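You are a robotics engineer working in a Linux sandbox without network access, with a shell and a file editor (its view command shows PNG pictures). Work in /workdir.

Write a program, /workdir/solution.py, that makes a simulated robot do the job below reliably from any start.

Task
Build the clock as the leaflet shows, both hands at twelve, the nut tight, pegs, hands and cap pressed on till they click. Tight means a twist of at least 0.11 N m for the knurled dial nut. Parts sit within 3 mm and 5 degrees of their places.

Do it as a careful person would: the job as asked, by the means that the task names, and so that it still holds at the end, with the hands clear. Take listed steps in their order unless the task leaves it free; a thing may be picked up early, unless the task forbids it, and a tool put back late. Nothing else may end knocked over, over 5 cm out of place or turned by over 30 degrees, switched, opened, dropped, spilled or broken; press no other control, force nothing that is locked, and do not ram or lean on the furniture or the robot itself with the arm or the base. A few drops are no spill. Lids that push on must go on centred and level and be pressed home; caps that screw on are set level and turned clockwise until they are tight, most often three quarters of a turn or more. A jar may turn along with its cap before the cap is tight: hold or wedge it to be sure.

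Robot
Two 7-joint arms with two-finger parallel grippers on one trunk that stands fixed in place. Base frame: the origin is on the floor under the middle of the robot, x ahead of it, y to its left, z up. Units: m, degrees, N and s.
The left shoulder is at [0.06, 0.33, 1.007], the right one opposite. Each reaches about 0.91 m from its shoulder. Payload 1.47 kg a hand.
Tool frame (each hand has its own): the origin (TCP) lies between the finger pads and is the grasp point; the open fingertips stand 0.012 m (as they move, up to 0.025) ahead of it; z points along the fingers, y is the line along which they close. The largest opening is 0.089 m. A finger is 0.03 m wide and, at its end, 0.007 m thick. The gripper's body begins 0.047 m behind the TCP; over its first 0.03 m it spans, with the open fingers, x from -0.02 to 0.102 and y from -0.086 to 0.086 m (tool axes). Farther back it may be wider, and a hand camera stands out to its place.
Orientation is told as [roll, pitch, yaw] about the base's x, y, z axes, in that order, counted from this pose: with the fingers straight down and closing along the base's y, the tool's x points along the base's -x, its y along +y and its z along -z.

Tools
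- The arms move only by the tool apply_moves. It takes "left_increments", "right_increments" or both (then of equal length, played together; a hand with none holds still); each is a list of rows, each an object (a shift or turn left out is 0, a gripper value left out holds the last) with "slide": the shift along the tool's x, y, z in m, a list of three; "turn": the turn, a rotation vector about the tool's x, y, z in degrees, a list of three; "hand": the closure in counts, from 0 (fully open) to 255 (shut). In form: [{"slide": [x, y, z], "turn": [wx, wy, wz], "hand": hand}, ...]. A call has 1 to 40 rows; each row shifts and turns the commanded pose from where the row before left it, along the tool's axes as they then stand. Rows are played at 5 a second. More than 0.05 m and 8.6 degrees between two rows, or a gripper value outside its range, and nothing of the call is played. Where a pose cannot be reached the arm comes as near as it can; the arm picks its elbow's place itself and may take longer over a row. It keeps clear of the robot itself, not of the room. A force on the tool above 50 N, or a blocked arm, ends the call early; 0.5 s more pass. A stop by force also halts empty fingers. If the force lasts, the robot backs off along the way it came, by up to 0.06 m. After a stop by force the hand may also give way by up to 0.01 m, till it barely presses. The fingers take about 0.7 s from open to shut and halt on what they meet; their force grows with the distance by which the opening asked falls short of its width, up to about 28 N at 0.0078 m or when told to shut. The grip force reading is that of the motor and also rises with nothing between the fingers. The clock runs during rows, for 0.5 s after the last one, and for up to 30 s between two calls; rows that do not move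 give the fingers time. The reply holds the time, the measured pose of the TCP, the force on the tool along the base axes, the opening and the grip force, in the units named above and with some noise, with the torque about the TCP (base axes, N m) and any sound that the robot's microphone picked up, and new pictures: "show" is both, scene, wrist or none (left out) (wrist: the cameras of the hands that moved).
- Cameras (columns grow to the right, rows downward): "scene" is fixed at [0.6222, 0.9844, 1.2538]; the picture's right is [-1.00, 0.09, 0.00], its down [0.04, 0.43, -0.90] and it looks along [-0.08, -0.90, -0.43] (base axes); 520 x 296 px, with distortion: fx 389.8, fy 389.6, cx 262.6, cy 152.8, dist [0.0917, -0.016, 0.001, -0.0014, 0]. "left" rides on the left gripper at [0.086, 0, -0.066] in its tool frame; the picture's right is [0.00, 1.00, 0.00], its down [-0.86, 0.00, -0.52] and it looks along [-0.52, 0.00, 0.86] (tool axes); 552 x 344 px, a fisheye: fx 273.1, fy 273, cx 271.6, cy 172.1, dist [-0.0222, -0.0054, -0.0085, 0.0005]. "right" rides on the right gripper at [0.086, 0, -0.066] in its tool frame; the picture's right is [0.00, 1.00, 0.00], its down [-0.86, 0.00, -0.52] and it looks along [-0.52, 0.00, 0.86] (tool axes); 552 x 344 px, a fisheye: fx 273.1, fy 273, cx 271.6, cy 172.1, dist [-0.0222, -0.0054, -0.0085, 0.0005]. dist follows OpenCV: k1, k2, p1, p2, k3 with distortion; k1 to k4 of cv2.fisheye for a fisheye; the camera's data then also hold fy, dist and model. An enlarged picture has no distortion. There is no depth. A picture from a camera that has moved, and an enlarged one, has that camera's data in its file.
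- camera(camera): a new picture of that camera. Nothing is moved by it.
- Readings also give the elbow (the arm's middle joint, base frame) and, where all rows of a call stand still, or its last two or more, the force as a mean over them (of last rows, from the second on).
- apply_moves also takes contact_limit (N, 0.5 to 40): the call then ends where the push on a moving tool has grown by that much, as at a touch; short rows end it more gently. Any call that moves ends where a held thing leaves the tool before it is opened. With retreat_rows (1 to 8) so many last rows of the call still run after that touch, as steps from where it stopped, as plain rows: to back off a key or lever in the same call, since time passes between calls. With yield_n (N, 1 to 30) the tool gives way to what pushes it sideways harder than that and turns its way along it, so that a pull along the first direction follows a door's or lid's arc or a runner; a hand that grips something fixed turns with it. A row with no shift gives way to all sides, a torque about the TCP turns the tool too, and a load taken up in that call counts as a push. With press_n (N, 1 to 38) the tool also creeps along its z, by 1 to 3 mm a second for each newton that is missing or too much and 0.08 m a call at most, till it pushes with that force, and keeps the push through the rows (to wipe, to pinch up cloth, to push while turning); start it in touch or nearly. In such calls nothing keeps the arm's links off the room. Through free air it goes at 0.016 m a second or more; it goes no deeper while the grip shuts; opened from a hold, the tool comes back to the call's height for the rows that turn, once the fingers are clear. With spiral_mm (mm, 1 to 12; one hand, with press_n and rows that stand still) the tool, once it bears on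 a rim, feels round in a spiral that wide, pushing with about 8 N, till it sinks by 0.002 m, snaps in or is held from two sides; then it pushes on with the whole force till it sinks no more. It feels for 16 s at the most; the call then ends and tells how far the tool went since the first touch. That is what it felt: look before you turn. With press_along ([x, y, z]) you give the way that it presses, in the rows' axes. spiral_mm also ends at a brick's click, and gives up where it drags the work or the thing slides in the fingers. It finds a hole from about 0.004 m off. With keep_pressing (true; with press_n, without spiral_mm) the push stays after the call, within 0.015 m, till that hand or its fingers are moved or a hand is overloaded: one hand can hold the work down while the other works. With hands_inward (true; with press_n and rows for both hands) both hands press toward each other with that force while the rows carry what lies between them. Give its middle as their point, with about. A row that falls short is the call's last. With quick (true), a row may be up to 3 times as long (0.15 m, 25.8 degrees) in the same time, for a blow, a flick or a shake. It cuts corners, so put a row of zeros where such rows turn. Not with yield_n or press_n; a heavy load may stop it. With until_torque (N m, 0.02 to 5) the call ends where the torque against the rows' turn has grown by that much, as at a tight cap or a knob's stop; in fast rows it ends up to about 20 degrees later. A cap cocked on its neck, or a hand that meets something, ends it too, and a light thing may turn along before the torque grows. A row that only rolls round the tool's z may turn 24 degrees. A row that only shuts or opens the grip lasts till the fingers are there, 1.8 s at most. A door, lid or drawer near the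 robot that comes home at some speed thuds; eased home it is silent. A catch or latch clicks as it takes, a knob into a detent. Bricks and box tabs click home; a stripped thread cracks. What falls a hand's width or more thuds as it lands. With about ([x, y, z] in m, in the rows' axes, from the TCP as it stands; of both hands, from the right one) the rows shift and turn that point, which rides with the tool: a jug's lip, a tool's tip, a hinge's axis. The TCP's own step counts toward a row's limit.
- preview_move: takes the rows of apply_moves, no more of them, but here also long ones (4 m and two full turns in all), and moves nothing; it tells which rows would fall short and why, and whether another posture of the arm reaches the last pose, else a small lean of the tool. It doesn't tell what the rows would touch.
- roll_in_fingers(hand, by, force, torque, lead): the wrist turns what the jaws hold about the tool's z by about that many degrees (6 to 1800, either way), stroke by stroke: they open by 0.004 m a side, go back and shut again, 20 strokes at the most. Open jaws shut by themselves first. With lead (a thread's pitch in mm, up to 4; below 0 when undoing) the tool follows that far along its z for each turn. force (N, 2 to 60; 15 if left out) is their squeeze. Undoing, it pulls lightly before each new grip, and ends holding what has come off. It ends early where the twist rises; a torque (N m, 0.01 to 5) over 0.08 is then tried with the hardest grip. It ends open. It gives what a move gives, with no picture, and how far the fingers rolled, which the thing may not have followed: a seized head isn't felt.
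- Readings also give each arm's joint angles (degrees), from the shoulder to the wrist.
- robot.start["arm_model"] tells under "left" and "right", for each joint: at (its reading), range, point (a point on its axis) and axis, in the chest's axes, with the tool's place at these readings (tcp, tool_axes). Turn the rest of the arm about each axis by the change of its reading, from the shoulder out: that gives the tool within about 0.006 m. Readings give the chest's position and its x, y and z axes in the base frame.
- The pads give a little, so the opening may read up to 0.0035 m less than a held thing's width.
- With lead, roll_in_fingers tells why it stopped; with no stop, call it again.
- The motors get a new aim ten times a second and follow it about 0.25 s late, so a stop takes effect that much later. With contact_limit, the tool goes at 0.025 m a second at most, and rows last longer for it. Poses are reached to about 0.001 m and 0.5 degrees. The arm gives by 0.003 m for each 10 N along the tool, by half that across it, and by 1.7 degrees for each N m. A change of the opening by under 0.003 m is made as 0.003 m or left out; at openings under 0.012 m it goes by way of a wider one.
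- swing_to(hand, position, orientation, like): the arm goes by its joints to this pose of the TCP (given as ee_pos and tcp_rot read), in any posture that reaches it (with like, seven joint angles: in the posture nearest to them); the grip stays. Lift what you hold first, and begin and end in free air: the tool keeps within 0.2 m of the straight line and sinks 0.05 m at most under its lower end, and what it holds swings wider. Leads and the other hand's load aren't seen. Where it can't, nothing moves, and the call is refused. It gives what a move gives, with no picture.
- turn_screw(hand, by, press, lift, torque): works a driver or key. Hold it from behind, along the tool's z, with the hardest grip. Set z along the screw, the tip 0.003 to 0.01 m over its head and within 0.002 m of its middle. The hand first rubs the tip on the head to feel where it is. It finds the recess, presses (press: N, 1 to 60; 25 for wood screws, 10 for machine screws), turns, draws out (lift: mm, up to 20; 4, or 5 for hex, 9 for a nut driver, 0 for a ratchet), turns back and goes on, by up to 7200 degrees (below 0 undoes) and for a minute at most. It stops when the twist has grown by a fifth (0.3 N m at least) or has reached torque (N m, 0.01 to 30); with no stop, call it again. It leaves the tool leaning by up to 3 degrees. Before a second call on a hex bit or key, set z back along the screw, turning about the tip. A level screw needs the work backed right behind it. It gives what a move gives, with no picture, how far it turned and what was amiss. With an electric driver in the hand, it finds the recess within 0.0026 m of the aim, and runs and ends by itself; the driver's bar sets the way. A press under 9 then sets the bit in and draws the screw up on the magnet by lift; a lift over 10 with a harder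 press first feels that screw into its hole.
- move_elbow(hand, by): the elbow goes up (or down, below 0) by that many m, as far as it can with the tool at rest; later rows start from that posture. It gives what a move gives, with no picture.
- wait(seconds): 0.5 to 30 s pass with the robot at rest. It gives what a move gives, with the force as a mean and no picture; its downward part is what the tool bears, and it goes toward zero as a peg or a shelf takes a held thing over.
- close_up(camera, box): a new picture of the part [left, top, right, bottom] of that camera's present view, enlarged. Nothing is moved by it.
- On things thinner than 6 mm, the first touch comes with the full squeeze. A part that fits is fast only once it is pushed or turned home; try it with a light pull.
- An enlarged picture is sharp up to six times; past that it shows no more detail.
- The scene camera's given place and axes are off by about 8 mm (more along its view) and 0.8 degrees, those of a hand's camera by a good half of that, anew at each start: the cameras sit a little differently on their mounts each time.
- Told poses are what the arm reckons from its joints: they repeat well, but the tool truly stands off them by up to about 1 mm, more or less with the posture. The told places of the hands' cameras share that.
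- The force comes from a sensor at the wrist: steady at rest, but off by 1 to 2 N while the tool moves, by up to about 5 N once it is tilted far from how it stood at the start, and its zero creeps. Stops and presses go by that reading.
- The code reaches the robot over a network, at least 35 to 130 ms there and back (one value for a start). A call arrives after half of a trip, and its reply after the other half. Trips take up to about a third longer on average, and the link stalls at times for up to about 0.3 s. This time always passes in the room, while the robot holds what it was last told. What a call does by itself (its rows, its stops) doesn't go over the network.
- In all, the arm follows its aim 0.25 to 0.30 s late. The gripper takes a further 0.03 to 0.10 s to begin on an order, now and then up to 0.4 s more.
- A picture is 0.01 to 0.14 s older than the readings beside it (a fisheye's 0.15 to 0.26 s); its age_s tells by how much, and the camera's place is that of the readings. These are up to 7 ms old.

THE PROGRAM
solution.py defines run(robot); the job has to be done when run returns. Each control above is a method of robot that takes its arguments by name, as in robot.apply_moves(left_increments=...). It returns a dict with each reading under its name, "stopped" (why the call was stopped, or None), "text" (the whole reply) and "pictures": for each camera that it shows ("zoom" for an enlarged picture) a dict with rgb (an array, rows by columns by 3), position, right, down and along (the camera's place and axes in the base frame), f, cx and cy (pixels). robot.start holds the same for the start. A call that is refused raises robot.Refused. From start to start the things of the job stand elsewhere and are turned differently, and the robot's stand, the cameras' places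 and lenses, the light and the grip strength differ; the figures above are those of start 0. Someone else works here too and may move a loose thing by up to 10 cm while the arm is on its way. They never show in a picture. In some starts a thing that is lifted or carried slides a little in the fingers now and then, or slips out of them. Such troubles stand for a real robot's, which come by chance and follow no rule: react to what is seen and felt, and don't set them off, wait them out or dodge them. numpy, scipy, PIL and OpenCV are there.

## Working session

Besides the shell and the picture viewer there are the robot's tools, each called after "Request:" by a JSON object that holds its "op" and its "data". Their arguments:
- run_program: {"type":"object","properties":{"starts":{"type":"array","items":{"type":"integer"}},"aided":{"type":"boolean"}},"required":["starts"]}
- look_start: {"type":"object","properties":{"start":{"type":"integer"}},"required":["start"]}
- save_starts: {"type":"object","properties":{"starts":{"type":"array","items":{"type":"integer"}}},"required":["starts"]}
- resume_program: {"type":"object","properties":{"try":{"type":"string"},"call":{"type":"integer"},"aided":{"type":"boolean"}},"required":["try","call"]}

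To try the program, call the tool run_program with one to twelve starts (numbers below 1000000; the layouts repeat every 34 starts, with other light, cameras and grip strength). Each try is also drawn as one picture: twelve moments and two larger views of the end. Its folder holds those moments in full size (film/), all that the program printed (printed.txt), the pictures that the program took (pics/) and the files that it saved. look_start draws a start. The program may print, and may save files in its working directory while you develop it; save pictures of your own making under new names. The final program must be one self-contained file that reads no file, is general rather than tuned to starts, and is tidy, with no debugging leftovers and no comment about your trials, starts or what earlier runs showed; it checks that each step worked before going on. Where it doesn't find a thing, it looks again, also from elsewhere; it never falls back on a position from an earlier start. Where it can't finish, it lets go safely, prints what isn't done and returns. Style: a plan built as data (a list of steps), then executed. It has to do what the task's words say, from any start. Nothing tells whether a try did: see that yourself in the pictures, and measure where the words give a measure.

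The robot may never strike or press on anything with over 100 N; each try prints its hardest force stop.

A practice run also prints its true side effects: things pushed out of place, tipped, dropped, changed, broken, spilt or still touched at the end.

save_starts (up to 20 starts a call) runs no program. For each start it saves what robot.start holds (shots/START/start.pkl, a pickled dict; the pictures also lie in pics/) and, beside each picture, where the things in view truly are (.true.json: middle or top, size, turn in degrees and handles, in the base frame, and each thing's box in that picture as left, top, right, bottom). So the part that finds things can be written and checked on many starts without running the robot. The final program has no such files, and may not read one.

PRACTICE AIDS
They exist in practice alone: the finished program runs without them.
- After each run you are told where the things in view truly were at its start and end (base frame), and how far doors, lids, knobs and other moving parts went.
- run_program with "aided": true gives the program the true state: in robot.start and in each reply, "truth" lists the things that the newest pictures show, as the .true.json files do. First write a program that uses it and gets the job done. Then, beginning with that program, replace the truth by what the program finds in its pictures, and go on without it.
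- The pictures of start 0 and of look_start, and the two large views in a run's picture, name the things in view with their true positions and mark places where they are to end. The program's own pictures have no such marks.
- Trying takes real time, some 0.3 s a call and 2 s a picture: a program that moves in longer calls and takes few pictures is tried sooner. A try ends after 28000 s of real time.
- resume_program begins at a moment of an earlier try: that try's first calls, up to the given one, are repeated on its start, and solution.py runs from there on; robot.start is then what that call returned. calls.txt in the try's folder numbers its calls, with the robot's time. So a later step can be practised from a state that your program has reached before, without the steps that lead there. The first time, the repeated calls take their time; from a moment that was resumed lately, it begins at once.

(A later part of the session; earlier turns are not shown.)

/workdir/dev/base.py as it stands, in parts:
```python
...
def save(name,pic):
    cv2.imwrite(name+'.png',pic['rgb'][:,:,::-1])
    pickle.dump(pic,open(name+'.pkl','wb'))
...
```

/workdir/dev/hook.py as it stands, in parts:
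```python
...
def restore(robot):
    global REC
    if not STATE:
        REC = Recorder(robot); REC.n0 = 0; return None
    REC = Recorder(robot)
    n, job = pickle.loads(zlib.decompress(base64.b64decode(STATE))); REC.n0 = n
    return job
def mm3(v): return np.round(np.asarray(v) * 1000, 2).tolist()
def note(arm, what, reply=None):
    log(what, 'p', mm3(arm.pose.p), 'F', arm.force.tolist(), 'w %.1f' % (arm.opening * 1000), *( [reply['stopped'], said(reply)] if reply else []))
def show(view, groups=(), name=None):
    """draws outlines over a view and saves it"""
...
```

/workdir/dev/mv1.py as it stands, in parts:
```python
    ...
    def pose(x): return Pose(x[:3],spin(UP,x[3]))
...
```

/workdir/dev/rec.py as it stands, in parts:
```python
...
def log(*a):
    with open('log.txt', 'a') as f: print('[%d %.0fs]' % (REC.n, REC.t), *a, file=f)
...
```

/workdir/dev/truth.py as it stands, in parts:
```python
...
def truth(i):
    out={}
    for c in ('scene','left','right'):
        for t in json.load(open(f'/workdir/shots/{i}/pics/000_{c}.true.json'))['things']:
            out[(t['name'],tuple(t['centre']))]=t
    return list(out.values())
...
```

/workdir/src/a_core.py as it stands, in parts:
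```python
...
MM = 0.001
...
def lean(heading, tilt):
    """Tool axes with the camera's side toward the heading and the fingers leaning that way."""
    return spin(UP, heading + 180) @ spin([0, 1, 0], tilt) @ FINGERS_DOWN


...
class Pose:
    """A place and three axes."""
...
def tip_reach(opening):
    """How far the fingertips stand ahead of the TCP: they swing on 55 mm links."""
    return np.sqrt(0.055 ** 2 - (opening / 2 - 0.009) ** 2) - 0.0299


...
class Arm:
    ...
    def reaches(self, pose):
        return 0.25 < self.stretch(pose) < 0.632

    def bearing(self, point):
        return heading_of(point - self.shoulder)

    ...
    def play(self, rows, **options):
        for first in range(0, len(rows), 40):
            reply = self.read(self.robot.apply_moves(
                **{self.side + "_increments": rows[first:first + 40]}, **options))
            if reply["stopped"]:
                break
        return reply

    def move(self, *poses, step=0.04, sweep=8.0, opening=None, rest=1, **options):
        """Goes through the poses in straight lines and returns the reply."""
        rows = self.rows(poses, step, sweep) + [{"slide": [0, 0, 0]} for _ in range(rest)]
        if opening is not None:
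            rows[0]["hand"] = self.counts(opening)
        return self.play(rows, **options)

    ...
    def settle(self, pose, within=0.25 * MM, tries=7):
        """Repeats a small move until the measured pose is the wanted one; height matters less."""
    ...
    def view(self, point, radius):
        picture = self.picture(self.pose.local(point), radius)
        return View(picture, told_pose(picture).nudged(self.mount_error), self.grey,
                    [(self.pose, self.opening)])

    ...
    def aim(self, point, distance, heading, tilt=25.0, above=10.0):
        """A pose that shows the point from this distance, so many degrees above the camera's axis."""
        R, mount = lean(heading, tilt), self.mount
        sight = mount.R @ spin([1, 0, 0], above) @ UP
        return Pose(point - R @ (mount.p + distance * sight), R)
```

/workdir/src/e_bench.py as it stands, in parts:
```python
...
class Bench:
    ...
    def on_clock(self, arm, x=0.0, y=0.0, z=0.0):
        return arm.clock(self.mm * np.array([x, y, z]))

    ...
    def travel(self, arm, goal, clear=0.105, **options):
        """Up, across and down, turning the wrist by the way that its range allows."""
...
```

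```bash
cd /workdir && cat src/e_bench.py; for f in build hook rec xlib x2 x3; do echo "#### $f"; cat dev/$f.py; done
```

```text
# ---------------------------------------------------------------- the work place

def pinch(point, heading, tilt, width):
    """The tool's pose at which the lower corners of the pads stand either side of a point."""
    R = lean(heading, tilt)
    return Pose(point - R @ [-15 * MM, 0.0, tip_reach(width)], R)


class Bench:
    """What is known of the table and the clock, and the ways of getting about over them."""

    def __init__(self, robot):
        self.robot = robot
        self.left, self.right = Arm(robot, "left"), Arm(robot, "right")
        self.mm, self.face, self.pegs = MM, CASE_TOP, {}

    def other(self, arm):
        return self.right if arm is self.left else self.left

    def on_table(self, arm, point, height=0.0):
        return np.r_[point[:2], arm.clock.p[2] + height * self.mm]

    def on_clock(self, arm, x=0.0, y=0.0, z=0.0):
        return arm.clock(self.mm * np.array([x, y, z]))

    # -- getting about

    def rest_pose(self, arm):
        return Pose([0.48, np.copysign(0.38, arm.shoulder[1]), arm.shoulder[2]], lean(0, 25))

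    def travel(self, arm, goal, clear=0.105, **options):
        """Up, across and down, turning the wrist by the way that its range allows."""
        raised = lambda pose: pose + max(0.0, arm.clock.p[2] + clear - pose.p[2]) * UP
        way = [raised(arm.pose), raised(goal), goal]
        turns = [wrap(heading_of(np.cross(pose.R[:, 1], UP)) - arm.bearing(pose.p)) for pose in way[:2]]
        if abs(turns[1] - turns[0]) > 150:
            middle = (way[0].p + way[1].p) / 2
            way.insert(1, Pose(middle, lean(arm.bearing(middle) + np.mean(turns), 15)))
        if np.linalg.norm((goal.p - arm.pose.p)[:2]) < 0.02 and np.linalg.norm(arm.pose.turn_to(goal)) < 10:
            way = [goal]
        return arm.move(*way, **{"rest": 3, **options})

    def park(self, arm):
        if np.linalg.norm(arm.pose.p - self.rest_pose(arm).p) > 0.02:
            self.travel(arm, self.rest_pose(arm), rest=1)

    def look_from(self, arm, point, distance, swing=0.0, tilt=25.0, above=5.0):
        """Brings the camera over a point, leaning further where the reach asks for it."""
        for more in range(0, 31, 3):
            pose = arm.aim(point, distance, arm.bearing(point) + swing, tilt + more, above)
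            if arm.reaches(pose):
                break
        self.travel(arm, pose)

    # -- the clock

    def heading_by_hanger(self, view, ring, table):
        """The heading of twelve o'clock, where the red hanger is; None if that is not seen."""
        red, scale = view.tint("red"), ring[3] / RING_RADIUS
        hanger = scale * np.vstack([circle(6, 5, 8) + [97, 0, 0], block((84, 88), (-2, 2), (31,))])
        places = np.array([Pose([*ring[:2], table], spin(UP, ring[4] + 30 * hour))(hanger) for hour in range(12)])
        scores = (sample(red, view.pixels(places)) * view.unhidden(places)).mean(axis=1)
        return ring[4] + 30 * np.argmax(scores) if scores.max() > 0.25 else None

    def calibrate_arm(self, arm):
        """Seeks the case, and learns from it the camera's mount, the table's height and the kit's size."""
        arm.clock = Pose([0.68, 0.0, 0.74])
        for spot in [(0.68, 0.02), (0.70, -0.1), (0.70, 0.14), (0.58, 0.02), (0.78, 0.02)] * 2:
            spot = np.r_[spot, 0.76]
            self.look_from(arm, spot, 0.33)
            view = arm.view(spot, 0.2)
            for ring in rings_among(dark_holes(Chart(view, Pose(spot), 0.22, 0.5 * MM), 2.7 * MM), 8):
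                if self.heading_by_hanger(view, ring, ring[2] - CASE_TOP * MM) is None:
                    continue
                try:
                    ring = calibrate(arm, ring)
                except Trouble:
                    break
                self.mm = ring[3] / RING_RADIUS
                table = ring[2] - CASE_TOP * self.mm + 1.3 * MM
                self.look_from(arm, ring[:3], 0.28)
                view = arm.view(ring[:3], 0.14)
                around = view.pixels(np.r_[ring[:2], table] + circle(88 * self.mm))
                grey = np.median([sample(view.rgb[..., c], around) for c in range(3)], axis=1)
                arm.grey = arm.grey * grey / grey.mean()
                heading = self.heading_by_hanger(view, ring, table)
                if heading is not None:
                    arm.clock = Pose([*ring[:2], table], spin(UP, heading))
                    return
        raise Trouble("the case is not found")

    def see_clock(self, arm, view, least=7):
        """Finds the clock in a view by its holes; tells whether that worked."""
        middle = self.on_clock(arm, z=self.face)
        marks = dark_holes(Chart(view, Pose(middle), 0.2, 0.5 * MM), 2.75 * self.mm)
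        before = heading_of(arm.clock.R[:, 0])
        for ring in sorted(rings_among(marks, least), key=lambda ring: np.linalg.norm(ring[:3] - middle)):
            heading = self.heading_by_hanger(view, ring, arm.clock.p[2])
            if heading is None and np.linalg.norm(ring[:3] - middle) < 0.01:
                heading = before + wrap(ring[4] - before, 30)
            if heading is not None and abs(ring[3] / self.mm / RING_RADIUS - 1) < 0.03:
                arm.clock = Pose(self.on_table(arm, ring), spin(UP, heading))
                return True
        return False
#### build
"""build.py script [run state]: dev build of solution.py"""
import sys,glob,base64,zlib,pickle,re
sys.path.insert(0,'/workdir/dev')
parts=['dev/head.py']+sorted(glob.glob('src/*.py'))+['dev/rec.py','dev/hook.py','dev/xlib.py']
text=''.join(open(f).read() for f in parts); state=''
if len(sys.argv)>2:
    d=glob.glob(f'runs/{sys.argv[2]}*')[0]; raw=open(f'{d}/state_{sys.argv[3]}.pkl','rb').read()
    state=base64.b64encode(zlib.compress(raw)).decode()
    n=int(re.findall(r'SAVED %s call (\d+)'%sys.argv[3],open(d+'/log.txt').read())[-1])
    print('resume',d,'own call',n,'of',len(open(d+'/calls.txt').read().splitlines()))
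text+='\nSTATE = %r\n'%state+open(sys.argv[1]).read()
compile(text,'solution.py','exec'); open('solution.py','w').write(text)
#### hook


def save(job, name):
    with open('state_%s.pkl' % name, 'wb') as f: pickle.dump((REC.n + REC.n0, job), f)
    log('SAVED', name, 'call', REC.n + REC.n0)
def restore(robot):
    global REC
    if not STATE:
        REC = Recorder(robot); REC.n0 = 0; return None
    REC = Recorder(robot)
    n, job = pickle.loads(zlib.decompress(base64.b64decode(STATE))); REC.n0 = n
    return job
def mm3(v): return np.round(np.asarray(v) * 1000, 2).tolist()
def note(arm, what, reply=None):
    log(what, 'p', mm3(arm.pose.p), 'F', arm.force.tolist(), 'w %.1f' % (arm.opening * 1000), *( [reply['stopped'], said(reply)] if reply else []))
def show(view, groups=(), name=None):
    """draws outlines over a view and saves it"""
    im = np.clip(view.rgb, 0, 255).astype(np.uint8).copy()
    for pieces in groups:
        ends, sh, n = outline(view, pieces, 4.0)
        for p in view.pixels(between(pieces, ends, sh)):
            x, y = np.round(p).astype(int)
            if 0 < x < im.shape[1] and 0 <= y < im.shape[0]: im[y, x] = 255; im[y, x - 1] = 0
    cv2.imwrite('d%04d_%s.jpg' % (REC.n + REC.n0, name), im[:, :, ::-1], [cv2.IMWRITE_JPEG_QUALITY, 92])
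def posed(part, pose): return [pose(part.mm * p) for p in part.pieces]
def pstr(pose): return mm3(pose.p), np.round(Rotation.from_matrix(pose.R).as_euler('xyz', degrees=True), 1).tolist()
#### rec


# ---- development harness
import pickle, time, traceback, base64, zlib
np.set_printoptions(precision=4, suppress=True, linewidth=170)
_LOG = []
def log(*a):
    with open('log.txt', 'a') as f: print('[%d %.0fs]' % (REC.n, REC.t), *a, file=f)
def keep(tag, **kw):
    with open('keep.pkl', 'ab') as f: pickle.dump(dict(tag=tag, n=REC.n, npic=REC.npic, **kw), f)
class Recorder:
    def __init__(s, robot, n=0):
        s._r = robot; s.start = robot.start; s.Refused = robot.Refused; s.n = n; s.npic = 0; s.t = 0; s.truth = {}; s.last = None
        s._put('start', {}, robot.start)
    def _put(s, name, kw, reply):
        r = {k: v for k, v in reply.items() if k != 'pictures'}
        r['pictures'] = {c: {k: v for k, v in p.items() if k != 'rgb'} for c, p in reply.get('pictures', {}).items()}
        s.npic += len(r['pictures']); s.t = reply.get('time', s.t); s.last = reply
        if reply.get('pictures'):
            for t in reply.get('truth', []): s.truth[t['name'], tuple(t['centre'])] = t
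        with open('calls.pkl', 'ab') as f: pickle.dump((name, kw, r), f)
    def __getattr__(s, name):
        if name.startswith('__'): raise AttributeError(name)
        def call(**kw):
            try: reply = getattr(s._r, name)(**kw)
            except s.Refused as e:
                s.n += 1; s._put(name, kw, {'refused': str(e)}); log('REFUSED', name, e); raise
            s.n += 1; s._put(name, kw, reply)
            return reply
        return call
    def __reduce__(s): return (_rec, ())
def _rec(): return REC
def things(name): return [t for t in REC.truth.values() if name in t['name']]
def said(reply):
    return [l for l in reply['text'].split('\n') if l.strip() and not l.startswith(('left_', 'right_', 'time', 'chest', 'left joints', 'right joints'))]
#### xlib
def find(B, arm, part, spot):
    spot = B.on_table(arm, spot, part.rests[0]); B.look_from(arm, spot, 0.28); v = arm.view(spot, 0.16)
    fits = [part.fit([v], g, (3, 3, 0.1, 0, 0, 5)) for g in part.guesses(v, spot, 0.17)]
    pose, q = max(fits, key=lambda f: f[1]); log('found', part.name, pstr(pose), q); return pose
def close_look(B, arm, part, pose, r):
    v = arm.view(pose.p, r); pose, q = part.fit([v], pose, (3, 3, 0.1, 0, 0, 3)); log('close', pstr(pose), q); show(v, [posed(part, pose)], 'close'); return pose
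def in_hand(arm, part, held, r, spread):
    v = arm.hand_view(held.p, r); new, q = part.fit([v], held, spread); log('in hand', pstr(held.inverse() @ new), q); show(v, [posed(part, new)], 'hand'); return new
def shaft_tip(B, arm):
    tip = B.on_clock(arm, z=58.5); v = arm.view(tip, 0.02)
    shape = lambda x: [tip + [x[0], x[1], 0] + circle(x[2], -0.3 * MM)]
    x, q = fit_outline([(v, v.warmth, shape)], [0, 0, 1.6 * B.mm], [1 * MM, 1 * MM, 0.2 * MM], reaches=(0.8, 0.5)); log('tip', mm3(x), q); show(v, [shape(x)], 'tip')
    return tip + [x[0], x[1], 0]
def hole_in_hand(arm, held, u, field):
    v = arm.hand_view(held.p, 0.025); shape = lambda x: [held([x[0], x[1], 0] + circle(1.0) * [x[2], x[3], 0])]
    x, q = fit_outline([(v, field(v), shape)], [0, 0, 4.15 * u, 4.15 * u], [2 * MM, 2 * MM, .3 * MM, .3 * MM]); log('hole', mm3(x), q); show(v, [shape(x)], 'hole')
    return held.nudged([x[0], x[1], 0, 0, 0, 0])
#### x2
def find(B, arm, part, spot):
    spot = B.on_table(arm, spot, part.rests[0]); B.look_from(arm, spot, 0.28); v = arm.view(spot, 0.16)
    fits = [part.fit([v], g, (3, 3, 0.1, 0, 0, 5)) for g in part.guesses(v, spot, 0.17)]
    pose, q = max(fits, key=lambda f: f[1]); log('found', part.name, pstr(pose), q); return pose
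def close_look(B, arm, part, pose, r):
    v = arm.view(pose.p, r); pose, q = part.fit([v], pose, (3, 3, 0.1, 0, 0, 3)); log('close', pstr(pose), q); show(v, [posed(part, pose)], 'close'); return pose
def in_hand(arm, part, held, r, spread):
    v = arm.hand_view(held.p, r); new, q = part.fit([v], held, spread); log('in hand', pstr(held.inverse() @ new), q); show(v, [posed(part, new)], 'hand'); return new
def run(robot):
    B = restore(robot); L, R = B.left, B.right; u = B.mm
    for A in (L, R): A.clock = A.clock + 1.3 * MM * UP
    part = Movement(u); pose = find(B, L, part, [0.58, 0.28]); tilt = 28
    grasp = lambda pose: pinch(pose(u * np.array([-7, 0, 7.0])), heading_of(pose.R[:, 0]), tilt, 51 * u)
    B.travel(L, grasp(pose) + 0.04 * UP, opening=0.068)
    pose = close_look(B, L, part, pose, 0.05)
    r = L.move(grasp(pose) + 0.012 * UP, grasp(pose), step=0.005, contact_limit=6); note(L, 'down', r)
    r = L.jaws(0); note(L, 'shut', r); held = L.pose.inverse() @ pose
    r = L.shift(0.06 * UP, step=0.015, rest=3); note(L, 'up', r)
    held = in_hand(L, part, held, 0.05, (2, 2, 0.3, 0.3, 1, 1))
    goal = lambda: (L.clock + POCKET_FLOOR * u * UP) @ held.inverse()
    B.travel(L, goal() + 0.09 * UP + -0.06 * L.clock.R[:, 0])
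    v = L.view(B.on_clock(L, 10, 0, 20), 0.11); log(B.see_clock(L, v), pstr(L.clock)); show(v, [], 'clock')
    L.move(goal() + 0.04 * UP, goal() + 0.015 * UP, rest=3); 
    held = in_hand(L, part, held, 0.05, (2, 2, 0.3, 0.3, 1, 1))
    L.settle(goal() + 0.014 * UP); note(L, 'settled'); log(mm3(L.pose.p - goal().p))
    r = L.move(goal() + -0.002 * UP, step=0.002, contact_limit=5); note(L, 'placed', r); log(mm3(L.pose.p - goal().p))
    in_hand(L, part, held, 0.05, (2, 2, 0.3, 0.3, 1, 1))
    L.jaws(0.064); L.shift(0.08 * UP, step=0.02)
    B.look_from(L, B.on_clock(L, z=20), 0.22); v = L.view(B.on_clock(L, z=20), 0.1); log(B.see_clock(L, v), pstr(L.clock))
    pose = close_look(B, L, part, L.clock + POCKET_FLOOR * u * UP, 0.05); log('in clock', pstr(L.clock.inverse() @ pose))
    save(B, 'mov')
    part = RubberWasher(u); pose = find(B, L, part, [0.56, 0.34])
    grasp = lambda pose: pinch(pose.p - 2.2 * MM * UP - 1.5 * MM * level(L.bearing(pose.p)), L.bearing(pose.p), tilt, 23 * u)
    B.travel(L, grasp(pose) + 0.025 * UP, opening=0.036)
    pose = close_look(B, L, part, pose, 0.025)
    r = L.move(grasp(pose) + 0.008 * UP, grasp(pose), step=0.004, contact_limit=6); note(L, 'down', r)
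    r = L.jaws(23.7 * u - 0.002); note(L, 'shut', r); log(r['left_grasp_force']); held = L.pose.inverse() @ Pose(pose.p, spin(UP, L.bearing(pose.p)))
    held = in_hand(L, part, held, 0.025, (2, 2, 0.3, 2, 8, 0))
    r = L.shift(0.012 * UP, step=0.003); r = L.shift(0.05 * UP, step=0.015, rest=3); note(L, 'up', r)
    held = in_hand(L, part, held, 0.025, (2, 2, 0.3, 2, 8, 0))
    def goal(z):
        Rg = lean(L.bearing(L.clock.p), tilt); return Pose(B.on_clock(L, z=z) - Rg @ held.p, Rg)
    B.travel(L, goal(66), clear=0.13)
    held = in_hand(L, part, held, 0.03, (2, 2, 0.3, 2, 8, 0))
    L.settle(goal(62)); r = L.move(goal(38), step=0.003, contact_limit=3); note(L, 'thread', r); L.settle(goal(38))
    in_hand(L, part, held, 0.025, (2, 2, 0.3, 2, 8, 0))
    r = L.move(goal(24.5), step=0.002, contact_limit=3); note(L, 'thread', r); log(mm3(L.pose.p - goal(21.6).p))
    in_hand(L, part, held, 0.025, (2, 2, 0.3, 2, 8, 0))
    L.jaws(0.036); L.shift(0.07 * UP, step=0.02, rest=3)
    close_look(B, L, part, Pose(B.on_clock(L, z=21.6)), 0.03)
    save(B, 'rub')
#### x3
def run(robot):
    B = restore(robot); L, R = B.left, B.right; u = B.mm; tilt = 45
    part = RubberWasher(u); pose = find(B, L, part, [0.56, 0.34])
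    grasp = lambda pose: pinch(pose.p - 2.5 * MM * UP, L.bearing(pose.p), tilt, 23 * u)
    B.travel(L, grasp(pose) + 0.025 * UP, opening=0.033)
    pose = close_look(B, L, part, pose, 0.025)
    r = L.move(grasp(pose) + 0.008 * UP, grasp(pose), step=0.004, contact_limit=6); note(L, 'down', r)
    r = L.jaws(24 * u - 0.0012); note(L, 'shut', r); log(r['left_grasp_force']); held = L.pose.inverse() @ Pose(pose.p, spin(UP, L.bearing(pose.p)))
    r = L.shift(0.012 * UP, step=0.003); r = L.shift(0.05 * UP, step=0.015, rest=3); note(L, 'up', r)
    shaft = B.on_clock(L)
    def goal(z):
        Rg = lean(L.bearing(L.clock.p), tilt); return Pose(B.on_table(L, shaft, z) - Rg @ held.p, Rg)
    r = B.travel(L, goal(66) + [0, 0.11, 0], clear=0.11); note(L, 'beside', r)
    held = hole_in_hand(L, held, u, lambda v: v.light)
    L.move(goal(66), rest=3); shaft = shaft_tip(B, L)
    r = L.move(goal(60), goal(41), step=0.004, contact_limit=3); note(L, 'thread', r); L.settle(goal(40), 0.4 * MM, 3); log(mm3(L.pose.p - goal(40).p))
    shaft_tip(B, L)
    way = [goal(37.5 - 0.3 * i) + min(0.25 * i, 1.2) * MM * level(55 * i) for i in range(18)]
    r = L.move(*way, goal(31), goal(25.5), step=0.002, contact_limit=3); note(L, 'thread', r); log(mm3(L.pose.p - goal(21.6).p))
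    shaft_tip(B, L)
    L.jaws(0.036); L.shift(0.07 * UP, step=0.02, rest=3)
    L.move(L.aim(B.on_clock(L, z=30), 0.18, L.bearing(L.clock.p), 10, 0), rest=3)
    close_look(B, L, part, Pose(B.on_clock(L, z=22.2)), 0.03)
    save(B, 'rub')
```

```bash
cd /workdir && for f in head load sh mv truth; do echo "#### $f"; cat dev/$f.py; done; ls runs/012_start3 runs/013_start11 runs/018_start11 runs/016_start11; ls shots shots/3 pics | head -80; ls v; du -sh runs shots pics; df -h /workdir
```

```text
#### head
import sys, types
__name__ = 'sol'
class _M(types.ModuleType):
    def __getattr__(s, k):
        try: return globals()[k]
        except KeyError: raise AttributeError(k)
sys.modules['sol'] = _M('sol')
#### load
import pickle,glob,cv2,numpy as np,os
def stream(f):
    out=[]
    if not os.path.exists(f): return out
    with open(f,'rb') as h:
        while True:
            try: out.append(pickle.load(h))
            except EOFError: return out
def rundir(k): return glob.glob(f'/workdir/runs/{k}*')[0] if not os.path.isdir(str(k)) else k
def calls(k):
    d=rundir(k); C=stream(d+'/calls.pkl'); files=sorted(glob.glob(d+'/pics/*.png'),key=lambda f:int(os.path.basename(f).split('_')[0]))
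    z=[f for f in files if 'zoom' in f]; i=0
    for name,kw,r in C:
        for c,p in r['pictures'].items():
            if c=='zoom': p['file']=z[i] if i<len(z) else None; i+=1
    return C
def rgb(p): return cv2.imread(p['file'])[:,:,::-1].copy()
def program():
    import sys,types
    g={'__name__':'sol'}
    for f in sorted(glob.glob('/workdir/src/*.py')): exec(compile(open(f).read(),f,'exec'),g)
    m=types.ModuleType('sol'); m.__dict__.update(g); sys.modules['sol']=m; m._rec=lambda:None
    return g
def kept(k):
    C=calls(k); out=stream(rundir(k)+'/keep.pkl')
    for e in out:
        p=C[e['n']][2].get('pictures',{}).get('zoom') if e['n']<len(C) else None
        e['pic']=p
        e['reading']=[c[2] for c in C[:e['n']+1] if 'time' in c[2]][-1]
    return out
def grid(ims,n,out,size=None):
    ims=[np.ascontiguousarray(np.clip(i,0,255).astype(np.uint8)) for i in ims]
    if size: ims=[cv2.resize(i,(size,size*i.shape[0]//i.shape[1]),interpolation=cv2.INTER_AREA) for i in ims]
    h=max(i.shape[0] for i in ims); w=max(i.shape[1] for i in ims)
    ims=[cv2.copyMakeBorder(i,0,h-i.shape[0],0,w-i.shape[1],0) for i in ims]
    while len(ims)%n: ims.append(ims[0]*0)
    cv2.imwrite(out,np.vstack([np.hstack(ims[i:i+n]) for i in range(0,len(ims),n)])[:,:,::-1])
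class Data:
    """views of a survey run"""
    def __init__(s,run,g):
        s.g=g; s.K=kept(run); s.cal=[e for e in s.K if e['tag']=='calib'][0]['out']; s.grey={}
        for side in('left','right'):
            e=[e for e in s.K if e['tag']=='case' and e['side']==side][0]
            s.grey[side]=1; v=s.view(e); ring=s.cal[side][0]
            px=v.pixels(ring[:3]+g['circle'](0.088,-0.024)); px=px[v.shows(px)].astype(int)
            m=np.median(v.rgb[px[:,1],px[:,0]],axis=0); s.grey[side]=m/m.mean()
        s.ring=s.cal['right'][0]; s.k=s.ring[3]/0.06
    def table(s,side): return s.cal[side][0][2]-0.0236*s.k
    def view(s,e):
        g=s.g; p=dict(e['pic']); p['rgb']=rgb(p); side=e['side']; r=e['reading']
        R=g['Rotation'].from_euler('xyz',r[side+'_tcp_rot'],degrees=True).as_matrix()@g['FINGERS_DOWN']
        return g['View'](p,g['told_pose'](p).nudged(s.cal[side][1]),s.grey[side],[(g['Pose'](r[side+'_ee_pos'],R),r[side+'_opening'])])
    def of(s,tag,name='',side=None): return [e for e in s.K if e['tag']==tag and name in e.get('thing',{}).get('name','') and side in(None,e['side'])]
def draw(g,view,groups,zoom=1,crop=None):
    im=cv2.resize(np.clip(view.rgb,0,255).astype(np.uint8),None,fx=zoom,fy=zoom,interpolation=cv2.INTER_CUBIC); allp=[]
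    for pieces in groups:
        ends,sh,n=g['outline'](view,pieces,3.0)
        px=(view.pixels(g['between'](pieces,ends,sh))+0.5)*zoom-0.5; allp.append((view.pixels(np.vstack(pieces))+0.5)*zoom)
        for p in px:
            x,y=np.round(p).astype(int)
            if 0<=x<im.shape[1] and 0<=y<im.shape[0]: im[y,x]=(255,255,255); im[y,max(x-1,0)]=(0,0,0)
    if crop:
        c=(np.vstack(allp).min(0)+np.vstack(allp).max(0))/2; im=cv2.getRectSubPix(im,(crop,crop),tuple(np.round(c)))
    return im
#### sh
"""sh.py run [first last] [n] [size]: montage of the debug pictures"""
import sys; sys.path.insert(0,'/workdir/dev')
from load import *
d=rundir(sys.argv[1]); a=sys.argv[2:]
lo,hi=(int(a[0]),int(a[1])) if a else (0,10**6)
fs=[f for f in sorted(glob.glob(d+'/d[0-9]*.jpg')) if lo<=int(os.path.basename(f)[1:5])<=hi and (len(a)<5 or any(w in f for w in a[4].split(',')))]
ims=[]
for f in fs[:40]:
    im=cv2.imread(f)[:,:,::-1].copy(); cv2.putText(im,os.path.basename(f)[1:-4],(4,22),0,0.8,(255,255,0),2); ims.append(im)
print(len(fs)); grid(ims,int(a[2]) if len(a)>2 else 4,'/workdir/v/a.png',int(a[3]) if len(a)>3 else 400)
#### mv
"""mv.py run first last side: commanded and achieved steps"""
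import sys; sys.path.insert(0,'/workdir/dev')
from load import *
g=program(); globals().update({k:v for k,v in g.items() if k!='__name__'})
np.set_printoptions(precision=2,suppress=True,linewidth=190)
C=calls(sys.argv[1]); s=sys.argv[4]; last=None
for i,(n,kw,r) in enumerate(C):
    if s+'_ee_pos' not in r: continue
    P=Pose(r[s+'_ee_pos'],Rotation.from_euler('xyz',r[s+'_tcp_rot'],degrees=True).as_matrix()@FINGERS_DOWN)
    if int(sys.argv[2])<=i<=int(sys.argv[3]) and s+'_increments' in kw:
        Q=last
        for row in kw[s+'_increments']: Q=Q.nudged(np.r_[row.get('slide',[0,0,0]),np.radians(row.get('turn',[0,0,0]))])
        print(i,'cmd',(Q.p-last.p)*1000,'err',(P.p-Q.p)*1000,Q.turn_to(P),'F',r[s+'_force'],r[s+'_joint angles'],(r['stopped'] or '')[:60])
    last=P
#### truth
import json,sys,glob
def truth(i):
    out={}
    for c in ('scene','left','right'):
        for t in json.load(open(f'/workdir/shots/{i}/pics/000_{c}.true.json'))['things']:
            out[(t['name'],tuple(t['centre']))]=t
    return list(out.values())
if __name__=='__main__':
    for i in sys.argv[1:]:
        print('== start',i)
        for t in sorted(truth(i),key=lambda t:t['name']):
            print('  ',t['name'],t['centre'],t['size'],t['yaw'],t['tilt'],t['foot_top_z'],{k:v for k,v in t.items() if k not in('name','centre','size','yaw','tilt','foot_top_z','box')})
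runs/012_start3:
calls.pkl
calls.txt
film.png
keep.pkl
log.txt
printed.txt
solution.py

runs/013_start11:
calls.pkl
calls.txt
film.png
keep.pkl
log.txt
printed.txt
solution.py

runs/016_start11:
calls.pkl
calls.txt
d0054_close.jpg
d0058_hand.jpg
d0060_clock.jpg
d0062_hand.jpg
d0071_hand.jpg
d0076_close.jpg
d0080_close.jpg
d0083_hand.jpg
d0086_hand.jpg
d0088_hand.jpg
d0097_hand.jpg
d0099_hand.jpg
d0102_close.jpg
film.png
log.txt
printed.txt
solution.py
state_mov.pkl
state_rub.pkl

runs/018_start11:
calls.pkl
calls.txt
d0080_close.jpg
d0086_hole.jpg
d0088_tip.jpg
d0091_tip.jpg
d0093_tip.jpg
d0097_close.jpg
film.png
log.txt
printed.txt
solution.py
state_rub.pkl
pics:

shots:
0
1
10
11
110
12
13
14
15
16
17
18
19
2
3
34
35
4
42
5
6
68
7
76
8
9

shots/3:
pics
start.pkl
a.png
b.png
c.png
m1.png
m2.png
255M	runs
60M	shots
4.0K	pics
Filesystem      Size  Used Avail Use% Mounted on
/dev/vda        252G  1.7G   80G   3% /
```

View /workdir/start0/pics/000_scene.png

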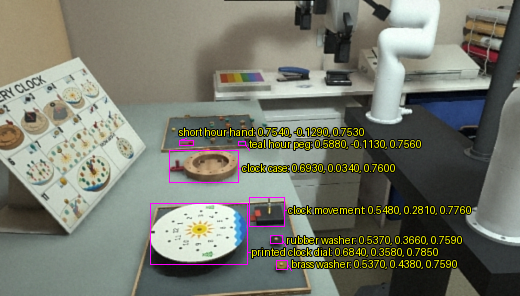

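```bash
cd /workdir && cat > dev/x4.py <<'E'
def side_look(B, name):
    R = B.right; v = R.view(B.on_clock(R, z=35), 0.04); show(v, [], name)
def run(robot):
    B = restore(robot); L, R = B.left, B.right; u = B.mm
    B.travel(R, R.aim(B.on_clock(R, z=35), 0.24, 80, 78, 20))
    side_look(B, 'before')
    for tilt in range(0, 30, 2):
        Rg = lean(L.bearing(L.clock.p), tilt); w = 0.0135
        goal = lambda z: Pose(B.on_clock(L, z=z) - Rg @ [0, 0, tip_reach(w)], Rg)
        if L.reaches(goal(22)): break
    log('tilt', tilt)
    L.move(goal(70), opening=w); L.settle(goal(62), 0.5 * MM, 3); side_look(B, 'over')
    r = L.move(goal(24), step=0.002, contact_limit=4); note(L, 'ram', r); log(mm3(L.pose.p - goal(23.4).p)); side_look(B, 'ram')
    r = L.play([{'slide': [0, 0, 0]}] * 5, press_n=5, spiral_mm=2); note(L, 'spiral', r); log(mm3(L.pose.p - goal(23.4).p)); side_look(B, 'spiral')
    L.move(goal(80), step=0.02); side_look(B, 'after')
    save(B, 'rub')
E
python dev/build.py dev/x4.py 018 rub
```

```text
resume runs/018_start11 own call 97 of 97
```

Request:
{"op": "resume_program", "data": {"try": "018_start11", "call": 97, "aided": true}}

```text
start 11: the program ran to its end; ended at 157 s after 12 calls; force stops 1, the hardest at 64 N; side effects: none; picture: runs/019_start11/film.png
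truly, at the start (base frame, m): clock case middle [0.701, 0.008, 0.754], turned -87.0 degrees; clock movement middle [0.563, 0.239, 0.771], turned -85.0 degrees; printed clock dial middle [0.704, 0.333, 0.781], turned -85.0 degrees; rubber washer middle [0.544, 0.331, 0.753], turned -85.0 degrees; brass washer middle [0.538, 0.407, 0.753], turned -85.0 degrees; teal hour peg middle [0.541, -0.273, 0.75], turned 146.0 degrees; teal hour peg middle [0.567, -0.334, 0.757], turned -87.0 degrees; orange hour peg middle [0.621, -0.28, 0.757], turned -87.0 degrees; teal hour peg middle [0.599, -0.121, 0.743], turned 114.0 degrees; teal hour peg middle [0.488, -0.191, 0.743], turned 68.0 degrees; orange hour peg middle [0.651, -0.156, 0.75], turned 35.0 degrees; teal hour peg middle [0.616, -0.215, 0.75], turned 15.0 degrees; teal hour peg middle [0.604, -0.336, 0.75], turned -100.0 degrees; orange hour peg middle [0.727, -0.344, 0.75], turned 14.0 degrees; teal hour peg middle [0.675, -0.226, 0.757], turned -87.0 degrees; teal hour peg middle [0.654, -0.296, 0.75], turned -2.0 degrees
truly, at the end (base frame, m): clock case middle [0.702, 0.009, 0.754], turned -87.0 degrees; clock movement middle [0.689, 0.008, 0.772], turned -87.0 degrees; printed clock dial middle [0.704, 0.333, 0.781], turned -86.0 degrees; rubber washer middle [0.683, 0.008, 0.761], turned -108.0 degrees; brass washer middle [0.538, 0.408, 0.753], turned -86.0 degrees; teal hour peg middle [0.537, -0.275, 0.75], turned 87.0 degrees; teal hour peg middle [0.562, -0.344, 0.757], turned -87.0 degrees; orange hour peg middle [0.616, -0.29, 0.757], turned -94.0 degrees; teal hour peg middle [0.599, -0.121, 0.743], turned 114.0 degrees; teal hour peg middle [0.488, -0.191, 0.743], turned 68.0 degrees;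 orange hour peg middle [0.644, -0.161, 0.75], turned 105.0 degrees; teal hour peg middle [0.614, -0.218, 0.75], turned 64.0 degrees; teal hour peg middle [0.598, -0.342, 0.75], turned 148.0 degrees; orange hour peg middle [0.725, -0.346, 0.75], turned 63.0 degrees; teal hour peg middle [0.669, -0.236, 0.757], turned -85.0 degrees; teal hour peg middle [0.653, -0.3, 0.75], turned 44.0 degrees
```

```bash
cd /workdir && cat runs/019_start11/log.txt; cat runs/019_start11/calls.txt | tail -13 | cut -c1-250; python dev/sh.py 019 0 999 5 330; python dev/mv.py 019 0 3 right
```

```text
[2 129s] tilt 0
[7 138s] ram p [680.8, 8.0, 788.7] F [0.4, -0.4, 0.0] w 13.3 None ['stops so far: 1, the hardest at 64 N']
[7 138s] [-0.14, 0.39, 0.64]
[9 155s] spiral p [682.9, 10.4, 787.7] F [0.0, 0.9, 4.2] w 13.3 None ['the left tool went since the first touch: [0.0014, 0.0026, 0.0]', 'stops so far: 1, the hardest at 64 N']
[9 155s] [1.96, 2.79, -0.36]
[12 157s] SAVED rub call 109
97 125.6 s close_up
98 129.3 s apply_moves
99 129.3 s close_up
100 130.6 s apply_moves
101 131.7 s apply_moves
102 132.7 s apply_moves
103 132.7 s close_up
104 137.7 s apply_moves
105 137.8 s close_up
106 155.2 s apply_moves
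107 155.2 s close_up
108 156.8 s apply_moves
109 156.9 s close_up
5
1 cmd [ 166.85  228.52 -240.4 ] err [ 0.25  0.88 29.1 ] [ 0.21 -0.4   0.07] F [0.1, -0.3, -0.7] [128.5, -76.3, -118.3, 102.5, 29.8, 36.9, -124.1] stopped in row 16 (right hand): the force on the tool passed
```

View /workdir/v/a.png

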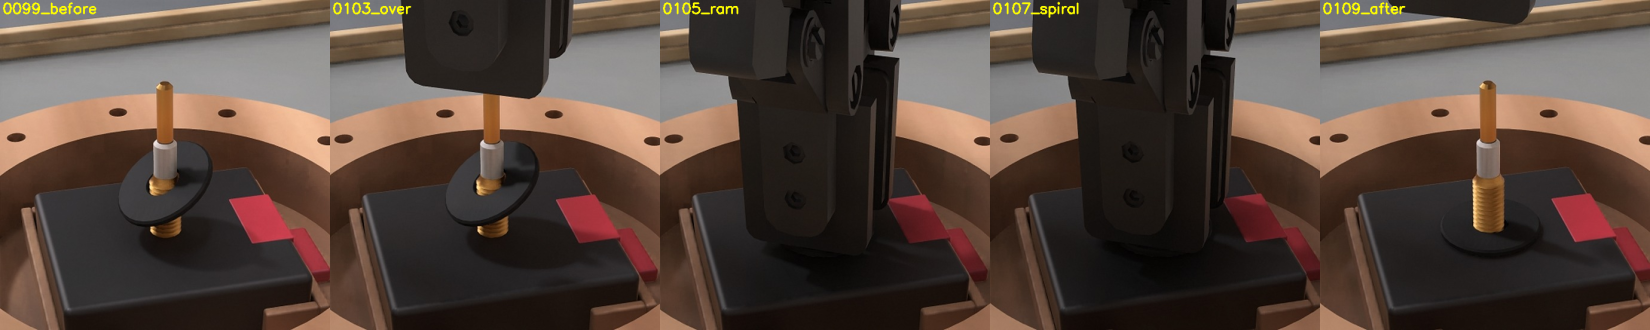

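```bash
cd /workdir && cat dev/s2.py; python - <<'E'
import sys; sys.path.insert(0,'dev')
from truth import *
for i in range(20):
    T={t['name']:t for t in truth(i)}
    print(i,*[(T[n]['centre'],T[n]['yaw']) for n in ('clock case','printed clock dial','clock movement','rubber washer','brass washer') if n in T])
print(T['printed clock dial'])
E
```

```text
def run(robot):
    global REC
    REC = robot = Recorder(robot)
    A = Arm(robot, 'right'); rng = np.random.default_rng(0)
    A.swing(Pose([0.6, -0.2, 0.95], lean(10, 25)))
    err = lambda g: (A.pose.p - g.p) * 1000
    def trial(name, f, n=8):
        E = []
        for k in range(n):
            g = Pose(np.array([0.68, -0.08, 0.93]) + rng.uniform(-1, 1, 3) * [0.04, 0.06, 0.005], lean(20 + rng.uniform(-20, 20), 25))
            A.move(g + UP * 0.02); e = f(g); E.append(np.linalg.norm(np.array(e)[:, :2], axis=1))
            if k < 3: log(name, *[np.round(x, 1) for x in e])
        log(name, 'rms xy', np.sqrt(np.mean(np.square(E), 0)).round(2))
    def hold(g):
        A.move(g, step=0.01); e = [err(g)]
        for j in range(6): A.read(robot.wait(seconds=1.0)); e.append(err(g))
        return e
    def still(g):
        A.move(g, step=0.01); e = [err(g)]
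        for j in range(6): A.move(g); e.append(err(g))
        return e
    def gain(k):
        def f(g):
            A.move(g, step=0.01); e = [err(g)]
            for j in range(6): A.move(A.goal + (g.p - A.pose.p) * k); e.append(err(g))
            return e
        return f
    def slow(g):
        A.move(g + UP * 0.012, step=0.01); e = [err(g + UP * 0.012)]
        for j in range(6): h = g + UP * (0.010 - 0.002 * j); A.move(h, step=0.0005, rest=0); e.append(err(h))
        return e
    def repeat(g):
        e = []
        for j in range(5): A.move(g + UP * 0.006, g, step=0.003); e.append(err(g))
        return e
    def learn(g):
        e = []; c = g
        for j in range(5): A.move(c + UP * 0.006, c, step=0.003); e.append(err(g)); c = c + (g.p - A.pose.p) * 0.8
        return e
    trial('hold', hold); trial('still', still); trial('gain.5', gain(0.5)); trial('gain.25', gain(0.25)); trial('slow', slow); trial('repeat', repeat); trial('learn', learn)
0 ([0.693, 0.034, 0.76], -89.0) ([0.684, 0.358, 0.785], -90.0) ([0.548, 0.281, 0.776], -90.0) ([0.537, 0.366, 0.759], -90.0) ([0.537, 0.438, 0.759], -90.0)
1 ([0.644, -0.043, 0.757], -79.0) ([0.625, 0.315, 0.782], -89.0) ([0.49, 0.237, 0.773], -89.0) ([0.478, 0.322, 0.757], -89.0) ([0.476, 0.393, 0.756], -89.0)
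2 ([0.649, 0.151, 0.761], -83.0) ([0.629, 0.455, 0.788], -85.0) ([0.489, 0.358, 0.778], -85.0) ([0.469, 0.45, 0.76], -85.0) ([0.462, 0.527, 0.76], -85.0)
3 ([0.73, -0.094, 0.766], -98.0) ([0.801, 0.232, 0.791], -92.0) ([0.661, 0.161, 0.782], -92.0) ([0.653, 0.247, 0.765], -92.0) ([0.656, 0.318, 0.765], -92.0)
4 ([0.75, -0.084, 0.765], -95.0) ([0.787, 0.247, 0.791], -90.0) ([0.644, 0.166, 0.782], -90.0) ([0.632, 0.256, 0.764], -90.0) ([0.632, 0.331, 0.764], -90.0)
5 ([0.66, -0.092, 0.76], -91.0) ([0.723, 0.264, 0.786], -90.0) ([0.58, 0.184, 0.777], -90.0) ([0.569, 0.274, 0.759], -90.0) ([0.568, 0.348, 0.759], -90.0)
6 ([0.746, -0.048, 0.753], -86.0) ([0.77, 0.296, 0.78], -87.0) ([0.625, 0.205, 0.77], -87.0) ([0.609, 0.298, 0.752], -87.0) ([0.605, 0.375, 0.752], -87.0)
7 ([0.673, 0.002, 0.746], -87.0) ([0.708, 0.328, 0.77], -90.0) ([0.574, 0.254, 0.762], -90.0) ([0.564, 0.338, 0.745], -90.0) ([0.564, 0.407, 0.745], -90.0)
8 ([0.691, -0.024, 0.759], -87.0) ([0.737, 0.33, 0.784], -92.0) ([0.595, 0.258, 0.775], -92.0) ([0.587, 0.345, 0.758], -92.0) ([0.59, 0.418, 0.758], -92.0)
9 ([0.687, -0.003, 0.747], -91.0) ([0.687, 0.309, 0.772], -93.0) ([0.542, 0.236, 0.763], -93.0) ([0.535, 0.325, 0.746], -93.0) ([0.538, 0.399, 0.746], -93.0)
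10 ([0.746, -0.105, 0.756], -89.0) ([0.745, 0.272, 0.781], -82.0) ([0.618, 0.176, 0.772], -82.0) ([0.595, 0.26, 0.755], -82.0) ([0.585, 0.332, 0.755], -82.0)
11 ([0.701, 0.008, 0.754], -87.0) ([0.704, 0.333, 0.781], -85.0) ([0.563, 0.239, 0.771], -85.0) ([0.544, 0.331, 0.753], -85.0) ([0.538, 0.407, 0.753], -85.0)
12 ([0.672, -0.043, 0.748], -96.0) ([0.716, 0.281, 0.772], -88.0) ([0.582, 0.201, 0.764], -88.0) ([0.569, 0.286, 0.747], -88.0) ([0.566, 0.357, 0.747], -88.0)
13 ([0.674, -0.027, 0.751], -88.0) ([0.631, 0.303, 0.776], -84.0) ([0.5, 0.211, 0.767], -84.0) ([0.48, 0.297, 0.75], -84.0) ([0.473, 0.369, 0.75], -84.0)
14 ([0.67, -0.062, 0.747], -89.0) ([0.721, 0.286, 0.772], -89.0) ([0.573, 0.189, 0.765], -156.0) ([0.574, 0.294, 0.746], -89.0) ([0.573, 0.365, 0.746], -89.0)
15 ([0.721, -0.071, 0.747], -92.0) ([0.737, 0.284, 0.771], -80.0) ([0.618, 0.189, 0.763], -80.0) ([0.594, 0.269, 0.746], -80.0) ([0.582, 0.338, 0.746], -80.0)
16 ([0.652, -0.013, 0.766], -95.0) ([0.731, 0.305, 0.792], -101.0) ([0.57, 0.253, 0.783], -101.0) ([0.577, 0.346, 0.765], -101.0) ([0.592, 0.422, 0.764], -101.0)
17 ([0.666, -0.025, 0.753], -89.0) ([0.713, 0.329, 0.78], -96.0) ([0.556, 0.261, 0.77], -96.0) ([0.554, 0.355, 0.752], -96.0) ([0.562, 0.432, 0.752], -96.0)
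18 ([0.653, 0.027, 0.767], -87.0) ([0.684, 0.344, 0.795], -85.0) ([0.538, 0.245, 0.785], -85.0) ([0.518, 0.34, 0.766], -85.0) ([0.511, 0.42, 0.765], -85.0)
19 ([0.694, 0.119, 0.757], -83.0) ([0.712, 0.457, 0.782], -95.0) ([0.569, 0.393, 0.773], -95.0) ([0.566, 0.479, 0.756], -95.0) ([0.572, 0.549, 0.756], -95.0)
{'name': 'printed clock dial', 'centre': [0.712, 0.457, 0.782], 'size': [0.179, 0.179, 0.004], 'yaw': -95.0, 'tilt': 0, 'foot_top_z': [0.78, 0.784]}
```

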